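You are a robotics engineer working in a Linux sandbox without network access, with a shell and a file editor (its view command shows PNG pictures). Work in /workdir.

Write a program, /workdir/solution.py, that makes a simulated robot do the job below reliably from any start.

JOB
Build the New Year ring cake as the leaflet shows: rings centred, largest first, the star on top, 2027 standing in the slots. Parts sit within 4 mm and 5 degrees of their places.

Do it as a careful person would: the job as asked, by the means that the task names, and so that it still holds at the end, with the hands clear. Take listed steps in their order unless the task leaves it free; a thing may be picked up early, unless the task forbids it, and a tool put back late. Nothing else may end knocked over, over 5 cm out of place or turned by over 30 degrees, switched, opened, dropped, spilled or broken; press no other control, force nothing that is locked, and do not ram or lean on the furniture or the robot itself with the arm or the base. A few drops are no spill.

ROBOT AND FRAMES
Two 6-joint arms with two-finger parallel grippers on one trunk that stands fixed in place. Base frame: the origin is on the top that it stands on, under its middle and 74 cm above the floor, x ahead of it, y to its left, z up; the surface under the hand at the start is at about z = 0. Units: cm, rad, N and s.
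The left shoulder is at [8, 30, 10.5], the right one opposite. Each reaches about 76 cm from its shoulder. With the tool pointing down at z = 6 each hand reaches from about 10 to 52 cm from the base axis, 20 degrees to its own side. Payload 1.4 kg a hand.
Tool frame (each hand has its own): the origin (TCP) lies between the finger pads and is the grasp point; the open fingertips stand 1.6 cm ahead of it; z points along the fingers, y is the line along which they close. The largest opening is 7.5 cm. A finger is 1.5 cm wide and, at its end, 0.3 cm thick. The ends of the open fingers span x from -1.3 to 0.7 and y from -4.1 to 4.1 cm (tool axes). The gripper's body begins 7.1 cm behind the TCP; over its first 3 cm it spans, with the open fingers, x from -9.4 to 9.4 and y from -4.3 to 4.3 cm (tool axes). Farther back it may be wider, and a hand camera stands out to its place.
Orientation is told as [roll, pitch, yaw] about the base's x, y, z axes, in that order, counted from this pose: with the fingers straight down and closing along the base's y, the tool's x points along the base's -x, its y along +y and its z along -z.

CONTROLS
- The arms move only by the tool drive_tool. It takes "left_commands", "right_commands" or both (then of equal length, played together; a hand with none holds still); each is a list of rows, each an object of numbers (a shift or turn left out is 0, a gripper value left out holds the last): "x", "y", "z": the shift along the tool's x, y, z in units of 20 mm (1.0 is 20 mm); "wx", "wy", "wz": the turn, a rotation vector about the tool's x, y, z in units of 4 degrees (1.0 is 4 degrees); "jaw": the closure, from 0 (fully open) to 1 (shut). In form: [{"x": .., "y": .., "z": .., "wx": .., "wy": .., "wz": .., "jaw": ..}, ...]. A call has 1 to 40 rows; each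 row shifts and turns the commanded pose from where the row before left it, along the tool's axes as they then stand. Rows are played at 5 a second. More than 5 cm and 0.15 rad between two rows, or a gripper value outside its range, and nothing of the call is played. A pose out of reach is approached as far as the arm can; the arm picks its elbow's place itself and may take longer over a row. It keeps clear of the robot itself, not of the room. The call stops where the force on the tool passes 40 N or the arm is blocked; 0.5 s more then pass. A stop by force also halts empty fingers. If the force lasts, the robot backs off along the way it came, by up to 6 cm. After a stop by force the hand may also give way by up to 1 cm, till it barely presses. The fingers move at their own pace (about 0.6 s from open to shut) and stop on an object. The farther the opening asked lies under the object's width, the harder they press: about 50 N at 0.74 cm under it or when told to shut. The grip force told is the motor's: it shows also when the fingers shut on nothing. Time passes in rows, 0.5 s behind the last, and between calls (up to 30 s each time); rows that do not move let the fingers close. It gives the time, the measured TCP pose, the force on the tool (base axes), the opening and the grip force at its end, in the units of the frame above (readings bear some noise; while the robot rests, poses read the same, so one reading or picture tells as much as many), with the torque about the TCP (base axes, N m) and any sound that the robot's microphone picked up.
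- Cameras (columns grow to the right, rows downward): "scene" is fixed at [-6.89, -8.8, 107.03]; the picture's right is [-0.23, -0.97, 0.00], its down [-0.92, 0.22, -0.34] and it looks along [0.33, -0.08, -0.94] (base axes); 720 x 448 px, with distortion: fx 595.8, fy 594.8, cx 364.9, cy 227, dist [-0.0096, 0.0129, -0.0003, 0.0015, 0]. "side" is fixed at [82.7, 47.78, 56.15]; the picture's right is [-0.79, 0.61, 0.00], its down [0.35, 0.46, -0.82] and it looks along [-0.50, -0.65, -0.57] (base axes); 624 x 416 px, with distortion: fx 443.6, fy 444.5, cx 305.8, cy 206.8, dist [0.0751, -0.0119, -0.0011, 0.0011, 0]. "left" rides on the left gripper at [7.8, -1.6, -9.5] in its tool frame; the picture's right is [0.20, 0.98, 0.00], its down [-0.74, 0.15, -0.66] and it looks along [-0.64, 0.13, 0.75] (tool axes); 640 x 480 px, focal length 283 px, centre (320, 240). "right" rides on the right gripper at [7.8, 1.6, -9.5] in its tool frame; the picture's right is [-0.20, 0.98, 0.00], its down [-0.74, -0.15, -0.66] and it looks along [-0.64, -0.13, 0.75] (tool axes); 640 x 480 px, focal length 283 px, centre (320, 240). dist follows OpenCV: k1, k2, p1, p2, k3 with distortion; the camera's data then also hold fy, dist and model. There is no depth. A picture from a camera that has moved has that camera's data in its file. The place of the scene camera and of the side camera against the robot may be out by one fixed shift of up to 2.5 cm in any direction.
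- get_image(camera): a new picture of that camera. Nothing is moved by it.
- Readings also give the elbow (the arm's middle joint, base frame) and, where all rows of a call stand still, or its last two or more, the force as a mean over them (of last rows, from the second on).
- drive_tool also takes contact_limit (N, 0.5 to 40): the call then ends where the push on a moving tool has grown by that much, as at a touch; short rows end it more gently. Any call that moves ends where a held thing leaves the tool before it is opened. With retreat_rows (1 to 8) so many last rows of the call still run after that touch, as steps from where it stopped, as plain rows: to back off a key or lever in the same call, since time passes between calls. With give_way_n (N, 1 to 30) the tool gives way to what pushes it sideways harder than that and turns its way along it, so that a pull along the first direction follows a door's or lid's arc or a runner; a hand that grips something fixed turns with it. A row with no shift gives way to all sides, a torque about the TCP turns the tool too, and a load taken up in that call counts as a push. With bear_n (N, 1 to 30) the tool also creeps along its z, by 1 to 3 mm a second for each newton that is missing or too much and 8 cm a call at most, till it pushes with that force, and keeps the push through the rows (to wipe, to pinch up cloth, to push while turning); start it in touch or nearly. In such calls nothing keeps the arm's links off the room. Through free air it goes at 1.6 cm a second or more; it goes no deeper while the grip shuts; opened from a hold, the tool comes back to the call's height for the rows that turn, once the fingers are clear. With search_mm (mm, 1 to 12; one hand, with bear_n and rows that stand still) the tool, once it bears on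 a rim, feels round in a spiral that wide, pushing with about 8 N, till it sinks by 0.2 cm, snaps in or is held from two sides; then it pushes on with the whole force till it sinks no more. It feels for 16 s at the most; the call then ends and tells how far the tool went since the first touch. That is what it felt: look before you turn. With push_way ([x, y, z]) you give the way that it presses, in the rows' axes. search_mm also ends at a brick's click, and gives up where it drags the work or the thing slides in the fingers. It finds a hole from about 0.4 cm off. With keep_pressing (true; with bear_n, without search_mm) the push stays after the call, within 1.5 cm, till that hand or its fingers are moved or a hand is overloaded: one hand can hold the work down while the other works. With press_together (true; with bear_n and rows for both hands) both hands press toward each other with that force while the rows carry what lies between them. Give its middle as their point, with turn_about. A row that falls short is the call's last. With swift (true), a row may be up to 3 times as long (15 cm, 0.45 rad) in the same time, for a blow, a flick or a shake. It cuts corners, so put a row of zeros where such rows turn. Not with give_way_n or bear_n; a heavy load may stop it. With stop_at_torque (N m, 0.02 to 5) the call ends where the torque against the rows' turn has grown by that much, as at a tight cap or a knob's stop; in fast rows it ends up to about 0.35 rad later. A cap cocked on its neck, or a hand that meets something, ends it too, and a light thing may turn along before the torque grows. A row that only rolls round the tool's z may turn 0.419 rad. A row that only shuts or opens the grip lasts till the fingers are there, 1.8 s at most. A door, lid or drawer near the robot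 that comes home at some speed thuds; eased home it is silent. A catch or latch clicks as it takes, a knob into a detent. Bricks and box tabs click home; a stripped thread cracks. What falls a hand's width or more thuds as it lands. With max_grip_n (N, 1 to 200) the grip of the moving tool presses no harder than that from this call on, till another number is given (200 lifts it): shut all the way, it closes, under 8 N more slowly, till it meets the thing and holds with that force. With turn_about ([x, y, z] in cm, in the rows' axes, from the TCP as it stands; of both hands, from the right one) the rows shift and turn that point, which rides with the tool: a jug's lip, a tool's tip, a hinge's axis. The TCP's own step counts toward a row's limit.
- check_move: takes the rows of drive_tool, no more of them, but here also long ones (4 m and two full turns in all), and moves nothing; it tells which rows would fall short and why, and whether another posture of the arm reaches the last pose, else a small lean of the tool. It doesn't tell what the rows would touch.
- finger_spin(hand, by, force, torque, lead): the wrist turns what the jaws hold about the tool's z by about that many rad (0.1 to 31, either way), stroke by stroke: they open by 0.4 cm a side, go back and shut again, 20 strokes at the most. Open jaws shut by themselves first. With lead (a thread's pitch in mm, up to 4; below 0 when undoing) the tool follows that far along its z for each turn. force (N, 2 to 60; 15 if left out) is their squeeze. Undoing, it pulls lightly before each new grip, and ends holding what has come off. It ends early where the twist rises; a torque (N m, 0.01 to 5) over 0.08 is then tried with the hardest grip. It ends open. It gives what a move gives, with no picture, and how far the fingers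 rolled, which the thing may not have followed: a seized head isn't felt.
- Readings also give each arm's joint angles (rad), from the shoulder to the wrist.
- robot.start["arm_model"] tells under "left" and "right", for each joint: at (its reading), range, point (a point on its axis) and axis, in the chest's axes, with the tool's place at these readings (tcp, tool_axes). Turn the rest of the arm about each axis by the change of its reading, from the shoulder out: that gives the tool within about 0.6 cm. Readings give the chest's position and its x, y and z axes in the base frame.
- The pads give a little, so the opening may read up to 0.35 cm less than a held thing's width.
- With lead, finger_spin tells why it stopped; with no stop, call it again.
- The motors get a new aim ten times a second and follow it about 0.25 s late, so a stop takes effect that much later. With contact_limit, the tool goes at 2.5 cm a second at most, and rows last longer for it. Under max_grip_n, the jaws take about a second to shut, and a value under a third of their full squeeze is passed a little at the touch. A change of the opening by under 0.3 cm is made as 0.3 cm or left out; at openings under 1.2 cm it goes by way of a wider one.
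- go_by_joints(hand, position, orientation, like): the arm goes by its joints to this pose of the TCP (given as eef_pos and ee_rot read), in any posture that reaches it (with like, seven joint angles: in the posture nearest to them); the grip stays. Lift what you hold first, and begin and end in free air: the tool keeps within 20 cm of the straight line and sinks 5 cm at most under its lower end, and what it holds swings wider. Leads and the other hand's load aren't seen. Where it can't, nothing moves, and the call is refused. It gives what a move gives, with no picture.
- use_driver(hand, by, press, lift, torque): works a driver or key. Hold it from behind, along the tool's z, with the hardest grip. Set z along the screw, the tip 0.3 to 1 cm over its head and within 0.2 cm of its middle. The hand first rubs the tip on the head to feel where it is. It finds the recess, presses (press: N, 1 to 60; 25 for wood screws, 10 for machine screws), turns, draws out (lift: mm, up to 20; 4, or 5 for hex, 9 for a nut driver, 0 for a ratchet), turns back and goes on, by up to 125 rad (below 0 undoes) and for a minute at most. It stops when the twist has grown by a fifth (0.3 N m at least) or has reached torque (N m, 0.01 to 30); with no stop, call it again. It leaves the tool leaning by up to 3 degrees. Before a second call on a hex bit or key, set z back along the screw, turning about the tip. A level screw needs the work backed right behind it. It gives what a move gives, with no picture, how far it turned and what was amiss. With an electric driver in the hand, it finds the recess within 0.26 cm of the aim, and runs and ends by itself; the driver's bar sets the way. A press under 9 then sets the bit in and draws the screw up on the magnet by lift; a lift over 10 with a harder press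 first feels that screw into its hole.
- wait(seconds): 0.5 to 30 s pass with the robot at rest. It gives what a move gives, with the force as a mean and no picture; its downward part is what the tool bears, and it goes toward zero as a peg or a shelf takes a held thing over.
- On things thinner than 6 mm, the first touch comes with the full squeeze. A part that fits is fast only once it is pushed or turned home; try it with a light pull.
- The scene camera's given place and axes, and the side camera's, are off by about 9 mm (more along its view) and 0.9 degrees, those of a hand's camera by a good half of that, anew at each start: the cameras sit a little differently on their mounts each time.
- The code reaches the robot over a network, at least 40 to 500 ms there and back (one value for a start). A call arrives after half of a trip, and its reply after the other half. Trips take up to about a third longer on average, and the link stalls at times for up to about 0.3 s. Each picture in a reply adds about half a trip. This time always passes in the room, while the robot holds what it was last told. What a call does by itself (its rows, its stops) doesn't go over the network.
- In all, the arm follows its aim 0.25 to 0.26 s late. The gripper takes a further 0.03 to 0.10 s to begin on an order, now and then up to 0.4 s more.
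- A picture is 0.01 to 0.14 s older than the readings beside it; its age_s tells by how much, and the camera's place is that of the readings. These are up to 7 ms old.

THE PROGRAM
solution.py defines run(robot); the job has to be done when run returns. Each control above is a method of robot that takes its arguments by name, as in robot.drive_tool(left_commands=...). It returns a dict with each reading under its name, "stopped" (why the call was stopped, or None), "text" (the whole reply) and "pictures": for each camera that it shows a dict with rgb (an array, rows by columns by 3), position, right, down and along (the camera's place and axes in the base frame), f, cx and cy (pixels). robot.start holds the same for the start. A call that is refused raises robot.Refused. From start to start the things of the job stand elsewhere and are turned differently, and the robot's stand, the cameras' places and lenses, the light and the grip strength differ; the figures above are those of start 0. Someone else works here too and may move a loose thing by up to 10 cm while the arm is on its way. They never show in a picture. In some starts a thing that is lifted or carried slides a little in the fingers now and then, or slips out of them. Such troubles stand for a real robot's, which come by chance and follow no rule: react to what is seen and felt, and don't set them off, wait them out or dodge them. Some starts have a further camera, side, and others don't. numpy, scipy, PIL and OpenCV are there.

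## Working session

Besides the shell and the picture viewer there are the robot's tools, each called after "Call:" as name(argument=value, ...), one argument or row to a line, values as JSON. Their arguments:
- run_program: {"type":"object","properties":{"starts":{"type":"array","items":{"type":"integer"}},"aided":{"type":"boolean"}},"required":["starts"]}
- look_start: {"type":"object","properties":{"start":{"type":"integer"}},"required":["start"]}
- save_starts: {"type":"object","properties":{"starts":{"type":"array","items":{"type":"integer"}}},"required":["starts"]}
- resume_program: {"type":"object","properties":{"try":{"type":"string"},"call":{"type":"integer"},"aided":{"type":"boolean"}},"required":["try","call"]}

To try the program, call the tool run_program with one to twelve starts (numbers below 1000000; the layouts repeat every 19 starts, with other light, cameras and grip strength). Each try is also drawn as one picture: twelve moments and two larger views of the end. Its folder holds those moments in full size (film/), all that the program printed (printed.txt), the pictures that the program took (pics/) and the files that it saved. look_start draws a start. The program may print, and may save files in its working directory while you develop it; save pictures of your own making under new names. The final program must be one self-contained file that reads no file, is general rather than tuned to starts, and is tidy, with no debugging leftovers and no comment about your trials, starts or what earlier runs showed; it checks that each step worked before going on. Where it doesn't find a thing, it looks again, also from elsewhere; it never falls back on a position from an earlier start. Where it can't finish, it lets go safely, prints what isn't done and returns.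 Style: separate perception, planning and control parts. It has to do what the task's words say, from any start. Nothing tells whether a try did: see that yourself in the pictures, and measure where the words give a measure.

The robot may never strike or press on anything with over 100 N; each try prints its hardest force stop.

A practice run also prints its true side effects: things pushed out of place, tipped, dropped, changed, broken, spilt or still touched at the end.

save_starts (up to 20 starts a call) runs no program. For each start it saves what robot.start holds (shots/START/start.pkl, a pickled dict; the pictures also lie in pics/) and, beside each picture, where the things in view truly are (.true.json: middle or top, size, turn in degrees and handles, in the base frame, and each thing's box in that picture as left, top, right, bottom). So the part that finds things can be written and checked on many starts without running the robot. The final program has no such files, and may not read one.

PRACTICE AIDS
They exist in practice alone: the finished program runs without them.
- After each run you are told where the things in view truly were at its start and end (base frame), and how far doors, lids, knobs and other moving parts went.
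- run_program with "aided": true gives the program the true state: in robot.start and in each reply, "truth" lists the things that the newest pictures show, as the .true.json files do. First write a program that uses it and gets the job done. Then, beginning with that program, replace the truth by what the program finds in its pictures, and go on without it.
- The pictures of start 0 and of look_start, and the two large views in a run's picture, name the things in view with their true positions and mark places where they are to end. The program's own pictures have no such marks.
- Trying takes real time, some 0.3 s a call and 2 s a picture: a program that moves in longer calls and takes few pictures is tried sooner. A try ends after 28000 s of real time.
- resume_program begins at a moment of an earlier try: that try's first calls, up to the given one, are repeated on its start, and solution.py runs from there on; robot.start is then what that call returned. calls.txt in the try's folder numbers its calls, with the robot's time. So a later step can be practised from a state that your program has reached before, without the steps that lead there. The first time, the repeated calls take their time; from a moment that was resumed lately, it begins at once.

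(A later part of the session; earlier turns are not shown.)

```bash
cd /workdir; cat src/46_solid* src/48_parts_seen*
```

```text
# ======================================================================================
# Perception: the star and the figures
# ======================================================================================

NOTHING, CREAM, CHOCOLATE, GOLD, CREASE = range(5)


def slab(corners, thickness):
    """The corners of an upright plate, from (right, up) pairs as seen from its front."""
    return np.array([(x, -right, up) for right, up in corners
                     for x in (-thickness / 2, thickness / 2)])


def stroke(one_side, other_side, thickness=0.8):
    pairs = list(zip(one_side, other_side))
    return [slab([*a, *b], thickness) for a, b in zip(pairs, pairs[1:])]


def bar(left, right, bottom, top, thickness=0.8):
    return slab(itertools.product((left, right), (bottom, top)), thickness)


def turned(*profile):
    """The corners of a round body, from (radius, height) pairs."""
    return np.vstack([circle(20) * radius + height * UP for radius, height in profile])


def star_pieces():
    rim = circle(10)[:, [1, 0]] * np.tile([[2.26], [1.02]], (5, 1)) + (0, 4.56)
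    points = [slab([(0, 4.56), rim[k - 1], rim[k], rim[k + 1]], 0.68) for k in range(0, 10, 2)]
    stand = [turned((0.93, 0.0), (0.93, 1.0)), turned((1.7, 1.0), (1.7, 1.9), (0.4, 2.5)),
             turned((0.45, 2.4), (0.45, 3.6))]
    return [(piece, GOLD) for piece in points] + [(piece, CHOCOLATE) for piece in stand]


def figure_pieces(digit):
    if digit == "0":
        right, up = np.sin(np.arange(11) * np.pi / 5), np.cos(np.arange(11) * np.pi / 5)
        strokes = stroke(zip(1.72 * right, 3.16 + 2.62 * up), zip(0.85 * right, 3.16 + 1.68 * up))
        strokes.append(bar(-0.73, 0.73, 0.78, 1.25))
    elif digit == "2":
        strokes = stroke([(-1.7, 4.27), (-1.02, 5.41), (0.04, 5.75), (1.08, 5.33), (1.58, 4.36),
                          (1.28, 3.35), (-0.82, 1.12)],
                         [(-1.01, 3.88), (-0.48, 4.74), (0, 4.91), (0.46, 4.74), (0.75, 4.32),
                          (0.61, 3.83), (-1.72, 1.52)])
        strokes += [bar(-1.72, 1.64, 1.1, 1.88), bar(-0.73, 0.73, 0.78, 1.25)]
    else:
        strokes = stroke([(1.72, 5.65), (-0.13, 0.92)], [(0.87, 5.72), (-0.98, 0.92)])
        strokes += [bar(-1.71, 1.7, 5.04, 5.82), bar(-0.6, 0.35, 0.78, 1.2)]
    return [(piece, CREAM) for piece in strokes] + [(bar(-1.71, 1.71, 0, 0.8, 0.82), CHOCOLATE)]


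def rail_pieces():
    section = [(0.0, 1.05), (0.0, 1.6), (0.11, 1.81), (0.43, 1.66), (0.3, 1.05)]
    sides = enumerate([(0.5, 1.37), (1.84, 0.61)] * 2)
    return [(apply(upright(SLOT_AHEAD, sideways, 0, side * np.pi / 2),
                   [(gap + out, end, z) for out, z in section for end in (-half, half)]), GOLD)
            for (side, (gap, half)), sideways in itertools.product(sides, SLOT_SIDEWAYS)]


class SolidModel:
    """The edges and creases of a body that is made of convex pieces."""

    roughness = 0.5

    def __init__(self, pieces, lowest=0.0, step=0.25):
        self.pieces = [corners for corners, _ in pieces]
        planes, samples = [], []
        for corners, material in pieces:
            hull = ConvexHull(corners)
            planes.append(np.unique(hull.equations.round(5), axis=0))
            normals = hull.equations[:, :3]
            for (face, corner), other in np.ndenumerate(hull.neighbors):
                if face < other and normals[face] @ normals[other] < 0.9999:
                    start, end = hull.points[np.delete(hull.simplices[face], corner)]
                    count = int(np.ceil(length(end - start) / step))
                    inward = -unit(normals[face] + normals[other])
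                    samples.append((Outline.line(start, end, inward, count, 0.0, material),
                                    np.tile(normals[[face, other]], (count, 1, 1))))
        edges = Outline.join([edge for edge, _ in samples])
        high = edges.points[:, 2] >= lowest
        self.all_edges = edges[high]
        self.normals = np.vstack([normals for _, normals in samples])[high]
        sizes = [len(piece) for piece in planes]
        self.planes, self.firsts = np.vstack(planes), np.cumsum([0] + sizes[:-1])
        self.materials = np.repeat([material for _, material in pieces], sizes)

    def first_hit(self, eye, points):
        """On the rays through the points: the first face's normal and material, and how far
        before the point it lies."""
        slope = unit(points - eye) @ self.planes[:, :3].T + 1e-12
        crossing = -(self.planes @ np.r_[eye, 1]) / slope
        enters = np.maximum.reduceat(np.where(slope < 0, crossing, 0), self.firsts, 1)
        leaves = np.minimum.reduceat(np.where(slope > 0, crossing, np.inf), self.firsts, 1)
        depth = np.where(enters < leaves, enters, 1e6).min(1)
        face = np.abs(crossing - depth[:, None]).argmin(1)
        looks = np.c_[self.planes[face, :3], self.materials[face]] * (depth < 1e6)[:, None]
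        return looks, length(points - eye) - depth

    def outline(self, eye):
        facing = (self.normals * (eye - self.all_edges.points)[:, None]).sum(-1) > 0
        sharp = (self.normals[:, 0] * self.normals[:, 1]).sum(1) < 0.6
        rim = self.all_edges[facing.any(1) & (sharp | ~facing.all(1))]
        rim = rim[self.first_hit(eye, rim.points)[1] < 0.05]
        across = unit(np.cross(rim.along, eye - rim.points))
        rim.inward = across * np.where((across * rim.inward).sum(1) < 0, -1, 1)[:, None]
        deeper, inner, outer, farther = (self.first_hit(eye, rim.points + depth * rim.inward)[0]
                                         for depth in (0.14, 0.03, -0.03, -0.14))
        crease = inner[:, 3] == outer[:, 3]
        clear = ((inner[:, 3] == rim.kind) & (length(inner - outer) > 0.9)
                 & (length(outer - farther) < 0.9) & (~crease | (length(inner - deeper) < 0.9)))
        rim.kind = np.where(crease, CREASE, rim.kind)
        return rim[clear]

    def edges(self, view, pose, outline, pixels, normals, reach):
        """The nearest clear changes of colour that run along the outline."""
        levels = scan(view, view.levels, pixels, normals, reach, 1)
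        change = length(levels[:, 4:] - levels[:, :-4])
        nearness = 1 - 0.3 * np.linspace(-1, 1, change.shape[1]) ** 2
        offsets, clarity = find_peaks(change / (change + 0.2) * nearness)
        offsets = centred(view, pixels, normals, offsets)
        found = pixels + normals * offsets[:, None]
        across, along = (length(np.diff(scan(view, view.levels, found, way, 0, 1)[:, ::4], axis=1))
                         for way in (normals, normals[:, ::-1] * (1, -1)))
        return offsets, (clarity > 0.27) & (across > 1.7 * along)[:, 0]

    def score(self, view, outline, poses, depth=0.18):
        _, normals = outline.seen_in(view, poses[0])
        pixels = view.pixels(apply(poses, outline.points))
        score = 0.5 * mean_shown(view, pixels, view.edge_match(pixels, normals, depth > 0.25))
        for kind, image in ((CREAM, view.blue), (CHOCOLATE, view.cocoa), (GOLD, view.golden)):
            if (chosen := outline.kind == kind).any():
                score += chosen.mean() * contrast(view, image, outline[chosen], poses, depth,
                                                  (-0.5, 0.5))
        return score

    def seek(self, view, place, spread):
        return best_of(fit_outline(view, self, place, spread, (4, 3, 2, 2), values)
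                       for values in search(view, self, place, spread, 3))


# ======================================================================================
# Perception: parts at rest and in the hand
# ======================================================================================


@cache
def model_of(part, in_holder=False):
    if isinstance(part, Ring):
        return RingModel(part)
    if isinstance(part, Star):
        return SolidModel(star_pieces(), PEG_LENGTH * in_holder)
    return SolidModel(figure_pieces(part.digit), 0.75 * in_holder)


@cache
def rail_model():
    return SolidModel(rail_pieces(), BOARD_TOP)


def hide_part(view, part, pose, border=2):
    if isinstance(part, Ring):
        pieces = [turned((part.radius, 0.0), (part.radius, RING_HEIGHT))]
    else:
        pieces = model_of(part).pieces
    for corners in pieces:
        view.hide(apply(pose, corners), border)


def measure_resting(view, part, guess, doubt, tilt=0.02):
    """The fit of a part that stands within doubt (cm) and tilt of the guess."""
    model = model_of(part, tilt_of(guess) < 0.5)
    if not isinstance(part, Ring):
        foot = shift(*origin(guess))
        spread = np.array([doubt, doubt, 0.06 + 4 * tilt, tilt, tilt, 0.03 + doubt / 10])
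        return model.seek(view, lambda values: foot @ from_step(values) @ inverse(foot) @ guess,
                          spread)
    spread = np.array([doubt, doubt, 0.15 + 5 * tilt, tilt, tilt, 1.0])
    fit = model.seek(view, lambda values: guess @ from_step(values * (1, 1, 1, 1, 1, 0))
                     @ turn("z", values[..., 5]), spread)
    fit.pose = fit.pose @ turn("z", -fit.values[5])
    return fit


def measure_stacked(view, ring, guess, stack, doubt):
    """The fit of a ring that lies level in the stack, within doubt (cm) of the guess."""
    above = [(other, apply(inverse(guess), origin(other.pose))) for other in stack
             if other is not ring and other.pose[2, 3] > guess[2, 3] + RING_HEIGHT / 2]
    start = guess @ shift(z=-0.1)
    fit = RingModel(ring, above).seek(
        view, lambda values: start @ upright(*np.moveaxis(values, -1, 0)),
        np.array([doubt, doubt, 0.04, 1.0]))
    fit.pose = guess @ shift(*fit.values[:2])
    return fit


def measure_in_views(views, part, stack, doubt):
    """The mean pose of a part on the board, from the views that show it well; or None."""
    if isinstance(part, Ring) and tilt_of(part.pose) < 0.06:
        fits = [measure_stacked(view, part, part.pose, stack, doubt) for view in views]
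    else:
        fits = [measure_resting(view, part, part.pose, doubt) for view in views]
    best = best_of(fits)
    if not best.sound:
        return None
    agreeing = [origin(fit.pose) for fit in fits
                if fit.sound and length(origin(fit.pose) - origin(best.pose)) < 0.5]
    return straightened(shift(*np.mean(agreeing, 0) - origin(best.pose)) @ best.pose)


def board_error(view, board, stack, hiding):
    """What takes the board to where the view has it, or None. hiding lists parts and poses."""
    view = view.moved()
    for part, pose in hiding:
        hide_part(view, part, pose)
    fit = measure_board(view, board, len(stack), 0.15, 0.005)
    return fit.pose @ inverse(board) if fit.share > 0.7 and fit.count > 25 else None


def fixed_view(picture, correction=np.eye(4)):
    pose = shift(*picture["position"])
    pose[:3, :3] = Rotation.from_matrix(
        np.transpose([picture[axis] for axis in ("right", "down", "along")])).as_matrix()
    return View(picture, correction @ pose)


def likely_poses(view, part, spots):
    """The few unlike poses, of the part's stances at these spots, that score best."""
    model, poses, scores = model_of(part), [], []
    spots = spots[view.shows(view.pixels(spots + part.centre))]
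    for stance in part.stances if len(spots) else ():
        outline = model.outline(apply(inverse(stance), view.eye - spots.mean(0)))
        tried = shift(*spots.T) @ stance
        poses.append(tried[np.argsort(-model.score(view, outline.thinned(24), tried, 0.35))[:40]])
        scores.append(model.score(view, outline.thinned(150), poses[-1], 0.3))
    leads = []
    for pose in np.concatenate(poses)[np.argsort(-np.concatenate(scores))] if poses else ():
        if all(part.distance(pose, lead) > 1.2 for lead in leads):
            leads.append(pose)
        if len(leads) == 4:
            break
    return leads


def spot_ring(view, ring, spots):
    """For each spot, on what share of its round a level ring of this size stands out there."""
    def standing_out(places, count):
        inner, crest, outer = (
            view.nearest(view.dough, view.pixels(places[:, None] + ring.centre + circle(count) * radius))
            for radius in (ring.radius - 2.1, ring.middle - 0.1, ring.radius + 0.6))
        return np.clip((crest - np.maximum(inner, outer)) / 0.4, 0, 1).mean(1)

    scores = standing_out(spots, 10)
    best = np.argsort(-scores)[:300]
    return np.bincount(best, standing_out(spots[best], 60), len(spots))


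def spot_solids(view, spots):
    """For each spot, how much it stands out from all about it as pale or as chocolate."""
    def standing_out(image, height):
        places = spots + height * UP
        pixels = view.pixels(places)
        about = view.nearest(image, view.pixels(places[:, None] + 2.7 * circle(16)))
        middle = view.nearest(blurred(image, 1.2), pixels)
        return (middle - about.mean(1) - 1.5 * about.std(1)) * view.shows(pixels)

    return np.maximum(standing_out(view.blue, 4.0), standing_out(view.cocoa, 1.0))


def mistaken(view, part, pose, others):
    """Whether one of the other rings looks, from the view, like this part at this pose."""
    def looks(ring, at):
        ray = apply(at, ring.centre) - view.eye
        return np.r_[unit(ray), 2 * ring.radius / length(ray)] * length(origin(pose) - view.eye)

    return isinstance(part, Ring) and any(length(looks(part, pose) - looks(other, other.pose)) < 0.8
                                          for other in others if isinstance(other, Ring))


def evidence(views, part, pose):
    """In each view, by how many points the outline is borne out more than it is not."""
    model, spread = model_of(part, tilt_of(pose) < 0.5), [0.2] * 3 + [0.015] * 3
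    fits = [fit_outline(view, model, around(pose), spread, (5, 3, 2)) for view in views]
    return np.array([fit.count * (1 - 0.5 / max(fit.share, 0.1)) for fit in fits])


def recognise(views, parts, spots, others):
    """The parts and poses near the spots that two views at least bear out, the surest first."""
    found = []
    for part, view in itertools.product(parts, views[-2:]):
        fits = [measure_resting(view, part, lead, 0.4, 0.1)
                for lead in likely_poses(view, part, spots)]
        if isinstance(part, Figure):
            fits += [measure_resting(view, part, fit.pose @ turn("z", np.pi), 0.2, 0.05)
                     for fit in fits if fit.sound]
        for fit in fits:
            if fit.sound and not mistaken(view, part, fit.pose, others):
                support = evidence(views, part, fit.pose)
                if support.sum() - support.max() > 20:
                    found.append((support.sum(), part, fit.pose))
    return [entry[1:] for entry in sorted(found, key=lambda entry: -entry[0])]


def straightened(pose):
    """The pose without a tilt that is too slight to be told from the errors of measuring."""
    return levelled(pose, pose[2, 3]) if tilt_of(pose) < 0.06 else pose


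class Held:
    """Follows a part in the fingers from picture to picture.

    Its values are a step from the planned pinch, a soft part's squash, the direction of
    that, and the turn of a ring's icing.
    """

    SLIP = np.array([0.45, 0.08, 0.3, 0.06, 0.1, 0.05, 0.05, 0.1, 1.0])
    RING_DRIFT = np.array([0.05, 0.05, 0.1, 0.04, 0.015, 0.03, 0.02, 0.05, 0.02])
    SOLID_DRIFT = np.array([0.08, 0.04, 0.06, 0.015, 0.03, 0.02, 1e-4, 1e-4, 1e-4])

    def __init__(self, part, grip, planned, reached):
        self.part = part
        self.pinch = grip.pinch
        self.planned = inverse(planned) @ grip.pinch
        step = to_step(inverse(self.planned) @ inverse(reached) @ grip.pinch)
        self.values = np.r_[step * (1, 0, 1, 0, 1, 0), part.squash, 0.0, 0.0]
        self.seen = False
        soft = isinstance(part, Ring)
        self.drift = self.RING_DRIFT if soft else self.SOLID_DRIFT
        self.slip = self.SLIP if soft else np.r_[self.SLIP[:6], self.drift[6:]]

    @property
    def squash(self):
        return self.values[6]

    @property
    def grasp(self):
        """The tool's pose on the part as that will lie when it is let go."""
        return self.pinch @ inverse(self.planned @ from_step(self.values[:6]))

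    @property
    def flat_grasp(self):
        """The same, for a part that a level surface has turned back out of its sag."""
        return self.pinch @ inverse(self.planned @ upright(*self.values[[0, 1, 2, 5]]))

    def shape(self, values):
        squash = np.tile(np.eye(4), values.shape[:-1] + (1, 1))
        squash[..., 1, 1] = values[..., 6]
        squash = turn("z", values[..., 7]) @ squash @ turn("z", -values[..., 7])
        return (self.planned @ from_step(values[..., :6]) @ squash @ inverse(self.pinch)
                @ turn("z", values[..., 8]))

    def slid(self, view, model, place):
        """Fits that start from slides along the pads: the best one for each height."""
        outline = outline_in(view, model, place(0 * self.values))
        for height in span(0.5, 0.25) if len(outline.points) > 8 else ():
            slides = np.zeros((25, len(self.values)))
            slides[:, 0], slides[:, 2] = np.linspace(-1.2, 1.2, 25), height
            lead = slides[model.score(view, outline, place(slides)).argmax()]
            fit = fit_outline(view, model, lambda change: place(lead + change), 2 * self.drift,
                              (4, 3, 2, 2))
            fit.values = fit.values + lead
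            yield fit

    def update(self, view, tool, may_jump=True):
        """Measures the part anew; returns the share of its outline that the view bears out."""
        def place(change):
            return tool @ self.shape(self.values + change)

        model = model_of(self.part)
        fit = fit_outline(view, model, place, self.drift, (5, 3, 2))
        if may_jump:
            jumped = best_of([model.seek(view, place, self.slip), *self.slid(view, model, place)])
            fit = jumped if jumped.support > 1.03 * fit.support + 3 or not self.seen else fit
        if fit.share > 0.5:
            self.values, self.seen = self.values + fit.values, True
        return fit.share
```

```bash
cd /workdir; cat src/60_plan*
```

```text
# ======================================================================================
# Planning
# ======================================================================================

CLUTTER_TOP = 2.0
UNSEEN_PARTS_TOP = 7.5
NEIGHBOURS_TOP = 14.0
POLE = (0.0, 0.0, 5.0, 200.0)
HOME_GROUND = np.array([(-15, 65, 0), (-15, -65, 0), (30, 45, 0), (30, -45, 0)])
REGRASP_COST = 8.0
NUDGE = 1.0


def region_around(point_lists):
    return ConvexHull(np.vstack(point_lists)[:, :2]).equations


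def outside(region, points):
    return (points[..., :2] @ region[:, :2].T + region[:, 2]).max(-1)


def hand_spheres(side, opening):
    """Spheres (x, y, z, radius) in the tool frame that enclose the hand but for its tips."""
    half = opening / 2
    finger = [(0.0, half + 0.3, -1.0, 0.7), (-2.3, half, -1.2, 0.5), (-4.7, half, -3.8, 0.5),
              (0.0, half + 1.0, -3.5, 0.9), (0.0, half + 1.8, -5.8, 1.0)]
    fingers = [(x, sign * y, z, radius) for x, y, z, radius in finger for sign in (-1, 1)]
    body = [(x, y, -7.2, 1.7) for x in (-7.8, -4.4, -1.0) for y in (-3.3, 0.0, 3.3)]
    camera = [(*apply(nominal_mount(side), (0, 0, -1.2)), 3.0), (3.5, 0.0, -10.5, 2.8)]
    return np.array(fingers + body + camera + [(-4.4, 0, -12.0, 4.0), (-4.4, 0, -17.0, 4.5)])


@dataclass
class Surroundings:
    """What the hand keeps clear of: upright columns (x, y, radius, top), the low clutter
    outside the patch where the job's things stand, and the tall clutter outside the reserve.
    The fingertips, which reach in between the parts, keep clear of their spheres."""

    columns: np.ndarray
    spheres: np.ndarray
    floor: float
    patch: np.ndarray
    reserve: np.ndarray

    def clearance(self, centres, radii):
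        x, y, radius, top = self.columns.T
        aside = np.hypot(centres[..., :1] - x, centres[..., 1:2] - y) - radius
        above = centres[..., 2:] - top
        apart = np.where((aside > 0) & (above > 0), np.hypot(aside, above), np.maximum(aside, above))
        floor = self.floor + np.minimum(1.2 * radii, CLUTTER_TOP)
        return (np.minimum(apart.min(-1), centres[..., 2] - floor) - radii).min(-1)

    def fingertip_clearance(self, tools, opening):
        tips = apply(tools, [(0.0, sign * (opening / 2 + 0.15), 1.3) for sign in (-1, 1)])
        near = self.spheres[length(self.spheres[:, :3] - tips.reshape(-1, 3).mean(0)) < 14]
        apart = length(tips[..., None, :] - near[:, :3]) - near[:, 3] - 0.45
        return apart.min((-1, -2), initial=np.inf)

    def overhang(self, centres, radii):
        """How far the hand stands out into space where unknown things may be."""
        height = centres[..., 2]
        near, far = (outside(region, centres) + radii - 0.2 * height
                     for region in (self.patch, self.reserve))
        return np.maximum(np.minimum(near, NEIGHBOURS_TOP + radii - height), far).max(-1)


class Table:
    """What is known of the board, the parts and the ground that they stand on."""

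    def __init__(self, feet):
        self.feet = feet
        self.board = None
        self.rings = [Ring(level) for level in range(RING_COUNT)]
        self.star = Star()
        self.figures = [Figure(digit, slot) for slot, digit in enumerate(YEAR)]
        self.parts = [*self.rings, self.star, *self.figures]
        self.ground = [apply(foot, 8 * circle(8)) for foot in feet]
        self.trays = []
        self.in_doubt = False

    def known(self):
        return [part for part in self.parts if not part.lost]

    def map_ground(self):
        """Takes the ground under the board and under the parts found so far as known."""
        self.ground.append(apply(self.board, np.stack(grid((-14, 14), (-13, 13), (0,)), -1)))
        self.ground += [origin(part.pose) + (part.radius + 2) * circle(12)
                        for part in self.known()]

    def map_trays(self):
        """The rings to either side of the board mark out a tray."""
        for side in (-1, 1):
            rims = [origin(ring.pose) + ring.radius * circle(12) for ring in self.rings if not
                    ring.lost and side * apply(inverse(self.board), origin(ring.pose))[1] > 0]
            self.trays += [region_around(rims)] if rims else []

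    def stack(self):
        """The rings on the board, from the lowest up."""
        return sorted((part for part in self.on_board() if isinstance(part, Ring)),
                      key=lambda ring: ring.pose[2, 3])

    def toppings(self):
        """The other parts on the board, with their poses."""
        return [(part, part.pose) for part in self.on_board() if not isinstance(part, Ring)]

    def stack_height(self, pose):
        """The exact height of a ring at this pose if it lies level in the stack, or None."""
        level = round((pose[2, 3] - DISC_TOP) / RING_HEIGHT)
        aside = length((origin(pose) - origin(self.rings[0].goal(self.board)))[:2])
        stacked = level >= 0 and aside < 2.5 and tilt_of(pose) < 0.06
        return DISC_TOP + level * RING_HEIGHT if stacked else None

    def over_board(self, pose):
        return (np.abs(apply(inverse(self.board), origin(pose))[:2]) < BOARD_HALF).all()

    def on_board(self):
        return [part for part in self.known() if self.over_board(part.pose)]

    def room(self, without=None, moved=None):
        poses = {part: part.pose for part in self.parts
                 if part.pose is not None and part is not without} | (moved or {})
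        columns = [column for part, pose in poses.items() for column in part.columns(pose)]
        columns += [POLE] + [(*origin(foot)[:2], 3.5, 9.0) for foot in self.feet]
        spheres = np.vstack([np.zeros((0, 4))] + [part.body(pose) for part, pose in poses.items()])
        unseen = any(part.pose is None for part in self.parts)
        return Surroundings(np.array(columns), spheres, unseen * (UNSEEN_PARTS_TOP - CLUTTER_TOP),
                            region_around(self.ground), region_around(self.ground + [HOME_GROUND]))

    def covering(self, part, pose, above):
        """The other parts that lie on this one, or would if it had this pose."""
        def covers(other):
            apart = other.body(other.pose)[:, None] - part.body(pose) * (1, 1, 1, -1)
            near = length(apart[..., :2]) < apart[..., 3] - 0.3
            return near.any() and apart[..., 2][near].mean() > above

        return [other for other in self.known() if other is not part and covers(other)]

    def next_to_move(self, part):
        """The part itself, or what has to be cleared away before it can go to its place."""
        blocking = self.covering(part, part.pose, 0.6)
        if isinstance(part, Ring):
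            blocking += self.covering(part, part.goal(self.board), -0.6)
        for _ in self.parts:
            if blocking:
                part = max(blocking, key=lambda other: other.body(other.pose)[:, 2].mean())
                blocking = self.covering(part, part.pose, 0.6)
        return part

    def search_spots(self, middle, radius):
        """Where a part may rest near this place: on the ground or on top of the rings."""
        spots = spots_about(np.r_[middle[:2], 0.6], radius, 0.45)
        for top in self.stack()[-1:]:
            if length((origin(top.pose) - middle)[:2]) < radius + 4:
                spots = np.vstack([spots] + [spots_about(origin(top.pose) + up * UP, top.radius, 0.35)
                                             for up in (0.6, RING_HEIGHT)])
        return spots

    def stops(self, part):
        """Poses on the trays in which the part can be put down for a while."""
        spots = origin(self.board) + np.stack(grid(span(40, 3), span(54, 3), (TRAY_TOP,)), -1)
        on_tray = np.any([outside(tray, spots) < -part.radius for tray in self.trays], 0)
        x, y, radius, _ = self.room(part).columns.T
        apart = (np.hypot(spots[:, :1] - x, spots[:, 1:2] - y) - radius).min(1)
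        spots = spots[on_tray & (apart > part.radius + 1.5)]
        spots = spots[::1 + len(spots) // 20]
        return (shift(*spots.T)[:, None] @ Ring.symmetries[::2]).reshape(-1, 4, 4)


def room_for(arm, joints, room, opening, load=None):
    """The clearance of the arm in these postures, and its overhang."""
    frames = [arm.calibration.base() @ frame for frame in link_frames(np.nan_to_num(joints))]
    spheres = hand_spheres(arm.side, opening)
    if load is not None:
        spheres = np.vstack([spheres, load])
    forearm = np.stack([origin(frames[3]), (origin(frames[2]) + origin(frames[3])) / 2], -2)
    centres = np.concatenate([apply(frames[6], spheres[:, :3]), forearm], -2)
    radii = np.r_[spheres[:, 3], 5.0, 4.0]
    return room.clearance(centres, radii), room.overhang(centres, radii)


def own_clearance(arm, joints):
    return self_clearance(arm.calibration.readings(np.nan_to_num(joints))) - 0.4


def posture_cost(arm, tools, room, opening):
    """How awkward it is for the arm to hold these tool poses; infinite where it cannot."""
    joints = arm.solve(tools)
    margin = joint_margin(arm.calibration.readings(joints))
    cost = np.full(margin.shape, np.inf)
    usable = margin > 0.02
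    joints, margin = joints[usable], margin[usable]
    clearance, overhang = room_for(arm, joints, room, opening)
    own = own_clearance(arm, joints)
    cost[usable] = (4 * np.maximum(0.25 - margin, 0) + 0.15 * joints[:, 5] ** 2
                    + 0.5 * (joints[:, 4] - np.pi / 2) ** 2
                    + np.maximum(2.0 - clearance, 0) ** 2 / 2 + np.maximum(1.0 - own, 0)
                    + np.maximum(overhang - 1.0, 0) / 2
                    + np.where((clearance < -0.3) | (own < 0) | (overhang > 7.0), np.inf, 0))
    return cost


def lifted(tools, height):
    return shift(z=height) @ tools


def standing_back(arm, tool, room, opening):
    """A pose behind a lifted tool pose, for a wider view, as far as the arm has room."""
    back, up = grid(np.arange(0.0, 5.1, 1.0), (0.0, 1.0, 2.0))
    tools = shift(z=up) @ tool @ shift(z=-back)
    return tools[(posture_cost(arm, tools, room, opening) - 0.5 * back + 0.1 * up).argmin()]


def handling_cost(arm, part, poses, grip, room, grasps=None):
    """For each way to hold the part and each pose of it, the cost to take it or set it down."""
    grasps = (grip.poses if grasps is None else grasps)[:, None]
    tools = poses @ grasps
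    stages = [(tools, grip.opening), (tools, grip.width), (lifted(tools, part.lift), grip.opening)]
    if part.swing:
        stages += [(lifted(poses @ part.swung(share) @ grasps, height), grip.width)
                   for share, height in ((0.5, 0.0), (1.0, part.lift))]
    cost = np.max([posture_cost(arm, stage, room, opening) for stage, opening in stages], 0)
    return cost + 4 * tilt_of(tools @ FINGERS_DOWN) ** 2


@dataclass
class Transfer:
    """How an arm moves a part: as if turned by stance, with the tool at grasp, to the goal."""

    arm: "Arm"
    grip: Grip
    grasp: np.ndarray
    stance: np.ndarray
    goal: np.ndarray
    cost: float


def plan_transfer(arms, part, goals, room, extra=0.0):
    """The cheapest way to bring the part to one of the goals, each with its extra cost."""
    plans = []
    nearby = length(origin(goals) - origin(part.pose)) < NUDGE
    for arm, grip in itertools.product(arms, part.usable_grips()):
        stances = (part.symmetries[:, None] @ turn("y", np.array(grip.play))).reshape(-1, 4, 4)
        starts = part.pose @ stances
        turning = ((0.05 + 50 * nearby) * wrap(yaw_of(starts)[:, None] - yaw_of(goals)) ** 2
                   + 12 * tilt_of(stances)[:, None])
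        take, put = (handling_cost(arm, part, poses, grip, room) for poses in (starts, goals))
        gaps = room.fingertip_clearance(starts @ grip.poses[:, None], grip.opening)
        take += 20 * np.maximum(0.3 - gaps, 0)
        rolls = [np.nan_to_num(arm.solve(poses @ grip.poses[:, None]))[..., 5]
                 for poses in (starts, goals)]
        cost = (take[:, :, None] + (put + extra)[:, None] + grip.cost + arm.start_up_cost
                + turning + part.swing * (rolls[0][:, :, None] - rolls[1][:, None]) ** 2)
        grasp, start, goal = np.unravel_index(cost.argmin(), cost.shape)
        plans.append(Transfer(arm, grip, grip.poses[grasp], stances[start], goals[goal],
                              cost.min()))
    return min(plans, key=lambda plan: plan.cost)


def plan_move(arms, table, part, aside=False):
    """The next transfer: to the goal, or to a stop from which another grasp leads there."""
    room, stops = table.room(part), table.stops(part)
    goals = part.goal(table.board) @ part.symmetries
    direct = plan_transfer(arms, part, goals, room)
    direct.cost += np.inf if aside else 0.0
    if direct.cost < REGRASP_COST or not len(stops):
        return direct
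    onward = np.min([(handling_cost(arm, part, stops, grip, room) + grip.cost + arm.start_up_cost
                      + handling_cost(arm, part, goals, grip, room).min(1, keepdims=True)).min(0)
                     for arm, grip in itertools.product(arms, part.grips)], 0)
    staged = plan_transfer(arms, part, stops, room, np.minimum(onward, 50.0) + REGRASP_COST)
    return min(direct, staged, key=lambda plan: plan.cost)


def plan_figures(arms, table):
    """The figures, each with a slot for its digit, in the order that is easiest to place."""
    def goal(figure, slot):
        return shift(*apply(table.board, (0, SLOT_SIDEWAYS[slot] - SLOT_SIDEWAYS[figure.slot], 0))
                     - origin(table.board)) @ figure.goal(table.board)

    @cache
    def cost(figure, slot, done):
        room = table.room(figure, {other: goal(other, place) for other, place in done})
        return min(plan_transfer(arms, figure, goal(figure, slot)[None], room).cost, 25.0)

    sharings = [list(zip(table.figures, slots)) for slots in itertools.permutations(range(4))
                if all(YEAR[slot] == figure.digit for figure, slot in zip(table.figures, slots))]
    orders = [order for pairs in sharings for order in itertools.permutations(pairs)]
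    return min(orders, key=lambda order: sum(cost(*pair, frozenset(order[:index]))
                                             for index, pair in enumerate(order)))


def plan_view(arm, target, eyes, room):
    """The cost and the posture for a clear, slanting view of the target, unlike those from
    the given eyes."""
    tools = aiming(arm, target, *grid((19.0, 23.0, 28.0, 34.0), span(3.0, 0.25),
                                      np.arange(-0.6, 0.65, 0.15), span(0.6, 0.3)))
    rays = origin(tools @ arm.calibration.mount()) - target
    sight = room.clearance(target + rays[:, None] * np.linspace(0.35, 0.9, 6)[:, None], 0.0)
    cost = (posture_cost(arm, tools, room, FULL_OPENING) + 3 * arm.start_up_cost
            + 15 * (np.arccos(unit(rays)[:, 2]) - 0.55) ** 2 + 0.15 * length(rays)
            + 2 * np.maximum(2.0 - sight, 0)
            + sum(8 * np.exp(-(length(unit(rays) - unit(eye - target)) / 0.5) ** 2) for eye in eyes))
    joints = arm.solve(tools)
    usable = np.isfinite(cost)
    cost[usable] += 3 * np.maximum(4.0 - room_for(arm, joints[usable], room, FULL_OPENING)[0], 0)
    return cost.min(), joints[cost.argmin()]


def peaks(spots, scores, count):
    """The best few spots that lie well apart."""
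    for _ in range(count):
        best = spots[scores.argmax()]
        scores = np.where(length(spots - best) < 8.0, -np.inf, scores)
        yield best


def raised(arm, joints, height):
    """A posture with the tool at this height, leaning out and drawn in only as needed."""
    tool = forward(joints)
    if tool[2, 3] >= height:
        return joints
    lean, inward = grid(np.arange(0, 0.9, 0.1), np.arange(-6.0, 22.0, 2.0))
    plane = upright(tool[0, 3], tool[1, 3], tool[2, 3], joints[0])
    postures = backward(plane @ shift(-inward, 0, height - tool[2, 3]) @ turn("y", -lean)
                        @ inverse(plane) @ tool)
    cost = np.where(joint_margin(postures) > 0.06, 20 * lean + np.abs(inward), np.inf)
    return postures[cost.argmin()] if np.isfinite(cost.min()) else joints


def plan_route(arm, goal, room, opening, load=None):
    """The corners of the shortest joint-space route that keeps well clear of everything."""
    start = arm.joints
    routes = [[goal]]
    for height in range(8, 37, 4):
        first, second = raised(arm, start, height), raised(arm, goal, height)
        routes += [[first, goal], [second, goal], [first, second, goal]]

    def cost(route):
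        joints = np.vstack([np.linspace(a, b, 20) for a, b in zip([start] + route, route)])
        way = np.r_[0, np.cumsum(length(np.diff(origin(forward(joints)), axis=0)))]
        clearance, overhang = room_for(arm, joints, room, opening, load)
        wanted = np.minimum(clearance[0] + 0.3 * way, clearance[-1] + 0.3 * (way[-1] - way))
        allowed = max(overhang[0], overhang[-1], 1.0)
        return (way[-1] + 60 * max((np.minimum(wanted, 3.5) - clearance).max(), 0)
                + 100 * max(-own_clearance(arm, joints).min(), 0)
                + 10 * max(overhang.max() - allowed, 0))

    return min(routes, key=cost)


def aiming(arm, target, distance, yaw, pitch, roll=0.0, pixel=(0.0, -100.0)):
    """Tool poses whose camera has the target at this distance and offset from its centre."""
    tools = turn("z", yaw) @ turn("y", pitch) @ turn("x", roll) @ FINGERS_DOWN
    mount = arm.calibration.mount()
    ray = mount[:3, :3] @ unit(np.array([*pixel, 283.0]))
    offset = origin(mount) + np.multiply.outer(distance, ray)
    tools[..., :3, 3] = target - (tools[..., :3, :3] @ offset[..., None])[..., 0]
    return tools


def plan_calibration(arm, board, room, count=9):
    """Postures, as unlike as may be, that all have the board in view from a safe height."""
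    tools = aiming(arm, origin(board), *grid((23.0, 28.0, 34.0, 40.0), span(2.4, 0.4),
                                             (-0.7, -0.45, -0.2, 0.05), (-0.3, 0.0, 0.3)))
    joints = arm.solve(tools)
    joints = joints[(joint_margin(joints) > 0.1) & (np.abs(joints[:, 5]) < 1.7)]
    clearance, overhang = room_for(arm, joints, room, FULL_OPENING)
    joints = joints[(clearance > 4.0) & (overhang < 0.0) & (own_clearance(arm, joints) > 2.0)]
    scaled = joints * (1.0, 1.5, 1.5, 1.5, 1.5, 0.7)
    chosen = [length(scaled - np.median(scaled, 0)).argmin()]
    while len(chosen) < count:
        chosen.append(length(scaled[:, None] - scaled[chosen]).min(1).argmax())
    return sorted(joints[chosen], key=lambda posture: posture[5])
```

```bash
cd /workdir; cat src/70_arm* src/75_handling*
```

```text
# ======================================================================================
# Control: one arm
# ======================================================================================


class Trouble(Exception):
    """A step did not go as it should."""


class Defeat(Exception):
    """The job cannot be finished."""


def steps_along(path):
    """The tool's steps from one posture to the next, along its own axes."""
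    poses = forward(path)
    return to_step(inverse(poses[:-1]) @ poses[1:])


def extent(steps):
    """The size of each step in cm, with a turn counted as a shift that takes as long."""
    return np.maximum(length(steps[:, :3]), 32 * length(steps[:, 3:]))


def jaw_for(opening):
    return float(np.clip(1 - opening / FULL_OPENING, 0, 1))


class Arm:
    """Moves one arm to true tool poses, leading each joint by what its friction takes."""

    FRICTION = np.array([0.005, 0.005, 0.011, 0.010, 0.010, 0.008])
    LOAD_FRICTION = np.array([0.0, 0.25, 0.0, 0.0, 0.0, 0.0])
    PRESLIDE = np.array([0.0032, 0.001, 0.0005, 0.0015, 0.003, 0.0015])

    def __init__(self, robot, side):
        self.robot = robot
        self.side = side
        self.foot = shift(*robot.start["arm_model"][side]["point"][0][:2])
        self.calibration = Calibration(self.foot, nominal_mount(side))
        self.friction = self.FRICTION
        self.start_up_cost = 2.0
        self.parked = np.array([2.15 if side == "left" else -2.15, 0.2, 1.3, 1.4, np.pi / 2, 0.0])
        self.holding = False
        self.note(robot.start)
        self.aim = self.readings

    def note(self, reply):
        pose = shift(*reply[f"{self.side}_eef_pos"])
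        pose[:3, :3] = Rotation.from_euler("xyz", reply[f"{self.side}_ee_rot"]).as_matrix()
        self.readings = backward(inverse(self.foot) @ pose @ FINGERS_DOWN)
        if np.isnan(self.readings).any():
            self.readings = np.delete(reply[f"{self.side}_joint angles"], 2)
        self.time = reply["time"]
        self.opening = reply[f"{self.side}_gripper_width"]
        self.grip_force = reply[f"{self.side}_grip_force"]
        if "left the tool" in (reply["stopped"] or ""):
            self.holding = False

    @property
    def tool(self):
        return self.calibration.tool(self.readings)

    @property
    def joints(self):
        return self.calibration.true_joints(self.readings)

    def solve(self, tools):
        return backward(inverse(self.calibration.base()) @ tools)

    def anchor(self, readings):
        """Gives the arm an absolute aim, from which later rows count."""
        pose = self.foot @ forward(readings) @ FINGERS_DOWN
        angles = Rotation.from_matrix(pose[:3, :3]).as_euler("xyz")
        self.note(self.robot.go_by_joints(hand=self.side, position=origin(pose).tolist(),
                                          orientation=angles.tolist()))
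        self.aim = readings

    def play(self, rows, **options):
        for first in range(0, len(rows), 40):
            reply = self.robot.drive_tool(**{f"{self.side}_commands": rows[first:first + 40]},
                                          **options)
            self.note(reply)
            if reply["stopped"]:
                self.aim = self.readings
                raise Trouble(f"the {self.side} arm was stopped: {reply['stopped']}")

    def load_factor(self, readings):
        return 1 + self.LOAD_FRICTION * np.abs(gravity_torques(readings))

    def follow(self, path, opening=None):
        """Runs through true joint angles, one row for each."""
        if np.isnan(path).any():
            raise Trouble(f"the {self.side} arm cannot reach")
        wanted = self.calibration.readings(np.asarray(path))
        steps = np.diff([self.readings, *wanted], axis=0)
        lead, aims = self.aim - self.readings, [self.aim]
        for readings, step, band in zip(wanted, steps, self.friction * self.load_factor(wanted)):
            stuck = np.abs(readings - self.readings) < 0.025
            full = np.sign(step) * np.maximum(band, stuck * np.sign(step) * lead)
            lead = full + (lead - full) * np.exp(-np.abs(step) / self.PRESLIDE)
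            aims.append(np.clip(readings + lead, JOINT_LOW, JOINT_HIGH))
        counts = 1 + (extent(steps_along(aims)) / 4.4).astype(int)
        moves = steps_along(np.vstack([aims[0]] + [np.linspace(a, b, count + 1)[1:] for a, b, count
                                                   in zip(aims, aims[1:], counts)]))
        moves /= np.repeat([2.0, np.radians(4)], 3)
        rows = [dict(zip(("x", "y", "z", "wx", "wy", "wz"), move.tolist())) for move in moves]
        if opening is not None:
            rows[0]["jaw"] = jaw_for(opening)
        self.play(rows)
        self.aim = aims[-1]
        return steps[-3:].sum(0)

    def travel(self, corners, opening=None, speed=3.0, learn=True):
        """Goes through postures on straight lines in joint space, easing in and out."""
        corners = np.array([self.joints, *corners])
        if joint_margin(corners[1:]).min() < -0.2:
            raise Trouble(f"the {self.side} arm cannot reach")
        dense = np.vstack([np.linspace(a, b, 20, endpoint=False)
                           for a, b in zip(corners, corners[1:])] + [corners[-1:]])
        way = np.r_[0, np.cumsum(extent(steps_along(dense)))]
        count = int(np.ceil(way[-1] / speed)) + 3
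        pace = np.minimum(1, np.minimum((np.arange(count) + 1) / 2,
                                        0.14 * (count - np.arange(count)) ** 1.5))
        marks = np.cumsum(pace) / pace.sum() * way[-1]
        path = np.stack([np.interp(marks, way, column) for column in dense.T], -1)
        last = self.follow(path, opening)
        if learn:
            met = np.sign(last) * (self.aim - self.readings) / self.load_factor(self.readings)
            met = np.clip(met, 0.4 * self.FRICTION, 2.0 * self.FRICTION)
            self.friction = self.friction + 0.15 * (met - self.friction) * (np.abs(last) > 0.015)

    def line(self, tool, opening=None, speed=1.5, learn=True):
        """Goes straight to a tool pose."""
        corners = self.solve(between(self.tool, tool, np.linspace(0, 1, 5)[1:]))
        self.travel(corners, opening, speed, learn)

    def settle(self, tool, tolerance=0.08, tries=4):
        """Works the joints to where the tool is within tolerance (cm) of the pose."""
        for _ in range(tries):
            error = to_step(inverse(tool) @ self.tool)
            if length(error[:3]) < tolerance and length(error[3:]) < 0.015:
                break
            now, goal = self.joints, self.solve(tool)
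            goal = np.where(np.abs(goal - now) > 0.0008, goal, now)
            self.follow([(now + goal) / 2, goal])

    def lower(self, tool, step=0.35):
        """Lets the tool down to a pose step by step, or till something bears it."""
        while (left := self.tool[2, 3] - tool[2, 3]) > 0.1:
            wanted = min(step, left)
            self.follow(self.solve(lifted(tool, left - wanted * np.array([0.5, 1.0]))))
            if left - (self.tool[2, 3] - tool[2, 3]) < 0.4 * wanted:
                break

    def go(self, joints, room, opening=FULL_OPENING):
        """Goes round all that is in the way, with an empty hand."""
        route = plan_route(self, joints, room, max(opening, self.opening))
        self.travel(route, opening, speed=3.7)
        if np.abs(self.aim - self.readings).max() > 0.035:
            try:
                self.anchor(self.calibration.readings(joints))
            except self.robot.Refused:
                self.anchor(self.readings)

    def grip(self, opening, force):
        self.holding = True
        self.play([{"jaw": jaw_for(opening)}], max_grip_n=force)

    def release(self, opening):
        self.holding = False
        self.play([{"jaw": jaw_for(opening)}], max_grip_n=200.0)

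    def picture(self):
        return self.robot.get_image(camera=self.side)["pictures"][self.side]

    def look(self):
        view = View(self.picture(), self.calibration.camera(self.readings))
        view.hide_hand(self.tool, self.opening)
        return view

    def wake(self):
        self.anchor(raised(self, self.joints, 16.0))
        self.travel([raised(self, self.joints, 24.0), self.parked], FULL_OPENING, speed=3.7)

    def calibrate(self, table):
        """Looks at the board from many postures, and learns from that where the hand is."""
        room, shots = table.room(), []
        for posture in plan_calibration(self, table.board, room):
            self.go(posture, room)
            shots.append((self.readings, self.picture()))
        calibration = fit_calibration(self.foot, self.side, shots, self.opening, table.board,
                                      len(table.stack()))
        if calibration is None:
            raise Trouble(f"the {self.side} camera did not see enough of the board")
        self.calibration = calibration
        self.start_up_cost = 0.0


# ======================================================================================
# Control: moving one part
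# ======================================================================================


class Handling:
    """One transfer of a part, in which the hand's camera checks each step.

    start and goal are where this camera has the part and its seat, so its own error cancels.
    """

    def __init__(self, table, part, plan):
        self.table, self.part, self.plan = table, part, plan
        self.arm, self.grip = plan.arm, plan.grip
        self.start, self.goal = part.pose, plan.goal
        self.room = table.room(part)
        self.held = Held(part, plan.grip, plan.grasp, plan.grasp)
        self.lifted = self.board_seen = False
        self.crowded = isinstance(part, Ring) and on_a_ring(part.pose)

    @property
    def pick(self):
        return self.start @ self.plan.stance @ self.plan.grasp

    @property
    def held_pose(self):
        return self.arm.tool @ inverse(self.held.grasp)

    def run(self):
        self.approach()
        try:
            self.descend()
            self.take()
            self.move()
        except Trouble:
            if self.lifted and self.gripping():
                self.set_aside()
            raise
        finally:
            self.let_go()
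        self.sight(0.5)
        if self.table.over_board(self.goal) and not self.board_seen:
            self.table.in_doubt = True

    def board_error(self, view, pose):
        """What takes the board to where the view has it, with the part at this pose on it."""
        table = self.table
        hiding = dict(table.toppings()) | {self.part: pose}
        error = None
        if table.over_board(pose):
            error = board_error(view, table.board, table.stack(), hiding.items())
        self.board_seen |= error is not None
        return np.eye(4) if error is None else error

    def refined(self, view, pose):
        return pose

    def sight(self, doubt):
        """Measures the part where it rests."""
        part, view = self.part, self.arm.look()
        fit = measure_resting(view, part, self.start, doubt)
        part.lost = not fit.sound
        if part.lost:
            raise Trouble(f"{part.name} is not where it was")
        step = to_step(inverse(self.start) @ fit.pose)
        error = self.board_error(view, fit.pose)
        part.pose = self.refined(view.moved(inverse(error)),
                                 straightened(inverse(error) @ fit.pose))
        self.start = straightened(error @ part.pose)
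        if length(step[:3]) > 2.5 or length(step[3:]) > 0.25:
            raise Trouble(f"{part.name} has moved")

    def approach(self):
        arm, part, opening = self.arm, self.part, self.grip.opening
        stand = standing_back(arm, lifted(self.pick, part.lift), self.room, opening)
        arm.go(arm.solve(stand), self.table.room(), opening)
        self.sight(1.5)
        arm.line(lifted(self.pick, part.lift))
        arm.settle(lifted(self.pick, part.lift), 0.15)
        self.sight(0.4)

    def descend(self):
        arm = self.arm
        arm.line(lifted(self.pick, 0.35), learn=False)
        arm.settle(lifted(self.pick, 0.35), 0.12, 2)
        arm.lower(self.pick)
        if arm.tool[2, 3] > self.pick[2, 3] + 0.7:
            raise Trouble(f"the fingers did not get down beside {self.part.name}")
        if self.crowded:
            arm.settle(self.pick)

    def take(self):
        """Closes the fingers; where the hold is shallow, once more from lower down."""
        for last_try in (False, True):
            self.close()
            reached = inverse(self.start @ self.plan.stance) @ self.arm.tool
            self.held = Held(self.part, self.grip, self.plan.grasp, reached)
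            self.track()
            rise = self.held.values[2]
            if last_try or rise > -0.3 or self.crowded:
                return
            self.arm.release(self.grip.opening)
            self.arm.lower(lifted(self.arm.tool, max(rise, -0.6)))

    def move(self):
        self.lifted = True
        self.pick_up()
        self.track()
        self.deliver(self.plan.goal)

    def track(self, seat=None, may_jump=True):
        """Measures the part in the fingers, and the seat that it is to go to."""
        if not self.gripping():
            raise Trouble(f"{self.part.name} is not in the fingers")
        view = self.arm.look()
        self.held.update(view, self.arm.tool, may_jump)
        if seat is not None and self.table.over_board(seat):
            seen = self.find_seat(view, seat)
            self.goal = self.goal if seen is None else levelled(seen, seen[2, 3])

    def carry(self, tool):
        load = self.part.body(inverse(self.held.grasp))[::1 + len(self.part.spheres) // 16]
        joints = self.arm.solve(tool)
        if joint_margin(joints) < -0.2:
            raise Trouble(f"the {self.arm.side} arm cannot reach")
        self.arm.travel(plan_route(self.arm, joints, self.room, self.grip.width, load), speed=2.5)

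    def set_aside(self):
        """Puts the part down on a tray, to be taken anew."""
        stops = self.table.stops(self.part)
        if tilt_of(self.start) < 0.2 and length(origin(self.start) - origin(self.goal)) > NUDGE:
            stops = np.concatenate([stops, [self.start @ self.plan.stance]])
        cost = (handling_cost(self.arm, self.part, stops, self.grip, self.room,
                              self.held.grasp[None])[0]
                + 0.03 * length(origin(stops) - origin(self.held_pose)))
        if np.isfinite(cost).any():
            self.goal = stops[cost.argmin()]
            self.arm.line(lifted(self.arm.tool, 1.5))
            self.deliver(self.goal)

    def let_go(self):
        arm, part = self.arm, self.part
        if self.lifted:
            part.lost = not self.gripping()
            self.start = levelled(self.held_pose, TRAY_TOP if part.lost else self.goal[2, 3])
            part.pose = self.start
        opening = min(max(self.grip.width + self.spare_opening, arm.opening), FULL_OPENING)
        arm.release(opening)
        above = lifted(arm.tool, part.lift)
        arm.line(above)
        arm.line(standing_back(arm, above, self.room, opening), speed=3.0)


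class RingHandling(Handling):
    """Lays a ring down. A fingertip on the soft ring below would pull that out of shape and
    place, so the ring is let go from where the fingertips are still clear of it."""

    spare_opening = 1.0
    TIP_CLEARANCE = 0.4

    def refined(self, view, pose):
        """Measures a stacked ring again at its known height, and checks the one below."""
        table, height = self.table, self.table.stack_height(pose)
        if height is None:
            return pose
        ray = origin(pose) - view.eye
        guess = levelled(shift(*ray * (height - pose[2, 3]) / ray[2]) @ pose, height)
        fit = measure_stacked(view, self.part, guess, (), 0.2)
        self.part.pose = fit.pose if fit.sound else guess
        for below in [ring for ring in table.stack() if ring.pose[2, 3] < height - 0.7][-1:]:
            fit = measure_stacked(view, below, below.pose, table.stack(), 0.5)
            if fit.share < 0.4 or length(origin(fit.pose) - origin(below.pose)) > 0.22:
                table.in_doubt = True
        return self.part.pose

    def close(self):
        """Presses briefly, so that the pads bed in, and then holds lightly."""
        arm = self.arm
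        arm.grip(0.0, self.part.squeeze)
        arm.play([{}], max_grip_n=2.5)
        if arm.grip_force > 9.0 or arm.opening < 0.72 * self.grip.width:
            raise Trouble(f"the fingers did not close well on {self.part.name}")

    def gripping(self):
        return self.arm.holding and self.arm.opening > 0.55 * self.grip.width

    def move(self):
        if length(origin(self.goal) - origin(self.start)) < NUDGE and tilt_of(self.start) < 0.1:
            self.lifted = True
            self.track(self.plan.goal, may_jump=False)
            self.align(self.plan.goal)
        else:
            super().move()

    def pick_up(self):
        arm, ring, grasp = self.arm, self.part, self.held.flat_grasp
        tools = arm.tool @ inverse(grasp) @ ring.swung(np.arange(1, 7) / 6, self.held.squash) @ grasp
        if ring.swing:
            arm.travel(arm.solve(tools), speed=2.0)
        arm.line(lifted(tools[-1], ring.lift))

    def find_seat(self, view, seat):
        return self.board_error(view, self.held_pose) @ seat

    def landing(self, shares):
        """The ring's poses as it is swung down, with its far side on the wall below."""
        ring, squash = self.part, self.held.squash
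        beyond = ring.middle + 0.2 - ring.far_side(squash)
        beyond *= bool(ring.swing and on_a_ring(self.goal))
        return self.goal @ shift(y=beyond) @ ring.swung(shares, squash)

    @property
    def hover(self):
        """The height above its seat at which the ring is let go."""
        return max(self.TIP_CLEARANCE - fingertip_height(self.held.flat_grasp, self.arm.opening),
                   0.1 if self.part.swing else 0.2)

    def deliver(self, seat):
        arm, held = self.arm, self.held
        self.carry(lifted(self.landing(1.0) @ held.grasp, 2.0))
        self.track(seat)
        if self.part.swing:
            shares = np.linspace(1, 0, 7)
            tools = self.landing(shares) @ between(held.flat_grasp, held.grasp, shares)
            arm.travel(arm.solve(lifted(tools, 0.1 + (1 - shares) * self.hover)), speed=1.5)
            self.track(seat)
        self.align(seat)

    def align(self, seat):
        """Brings the ring over its place, barely lifted."""
        def tool(higher=0.0):
            return lifted(self.goal @ self.held.flat_grasp, self.hover + higher)

        arm = self.arm
        arm.line(tool(0.15), learn=False)
        for _ in range(4):
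            arm.settle(tool(), 0.08, 3)
            self.track(seat, may_jump=False)
            error = origin(tool()) - origin(arm.tool)
            if length(error[:2]) < 0.1 and abs(error[2]) < 0.15:
                break


class SolidHandling(Handling):
    """Stands the star or a figure in its seat, or the star on a tray."""

    spare_opening = 1.5
    PROBES = [(0, 0), (0, 0), (0.16, 0), (-0.16, 0), (0, 0.22), (0, -0.22), (0.3, 0), (-0.3, 0)]

    def close(self):
        self.arm.grip(self.grip.width - 0.4, self.part.squeeze)

    def gripping(self):
        return self.arm.holding and self.arm.grip_force > 1.0

    def pick_up(self):
        self.arm.line(lifted(self.arm.tool, self.part.lift))

    def find_seat(self, view, seat):
        """The seat as the view has the slots' rails or the top ring, or None."""
        table, part = self.table, self.part
        error = self.board_error(view, self.held_pose)
        if isinstance(part, Figure):
            spread = np.array([0.3, 0.3, 0.1, 0.005, 0.005, 0.01])
            fit = fit_outline(view, rail_model(), around(error @ table.board), spread, (6, 4, 3, 2))
            seen = fit.pose @ inverse(table.board) @ seat
        else:
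            fit = measure_resting(view, table.rings[-1], error @ table.rings[-1].pose, 0.2, 0.005)
            seen = shift(*origin(fit.pose) + (RING_HEIGHT - PEG_LENGTH) * UP - origin(seat)) @ seat
        return seen if fit.share > 0.5 and fit.count > 25 else None

    def deliver(self, seat):
        def tool(height):
            return lifted(self.goal @ shift(*probe) @ self.held.grasp, height)

        arm, hover, probe, rim = self.arm, self.part.seat_depth + 0.35, (0, 0), -np.inf
        self.carry(tool(hover + 1.5))
        self.track(seat)
        for probe in self.PROBES:
            arm.line(tool(hover), learn=False)
            for _ in range(3):
                arm.settle(tool(hover), 0.05, 3)
                self.track(seat)
                if length((origin(tool(hover)) - origin(arm.tool))[:2]) < 0.07:
                    break
            arm.lower(tool(-0.25))
            self.track(may_jump=False)
            height = self.held_pose[2, 3] - self.goal[2, 3]
            if height < max(0.25, rim - 0.45) or not self.table.over_board(seat):
                return
            rim = max(rim, height)
        raise Trouble(f"{self.part.name} does not go into its seat")
```

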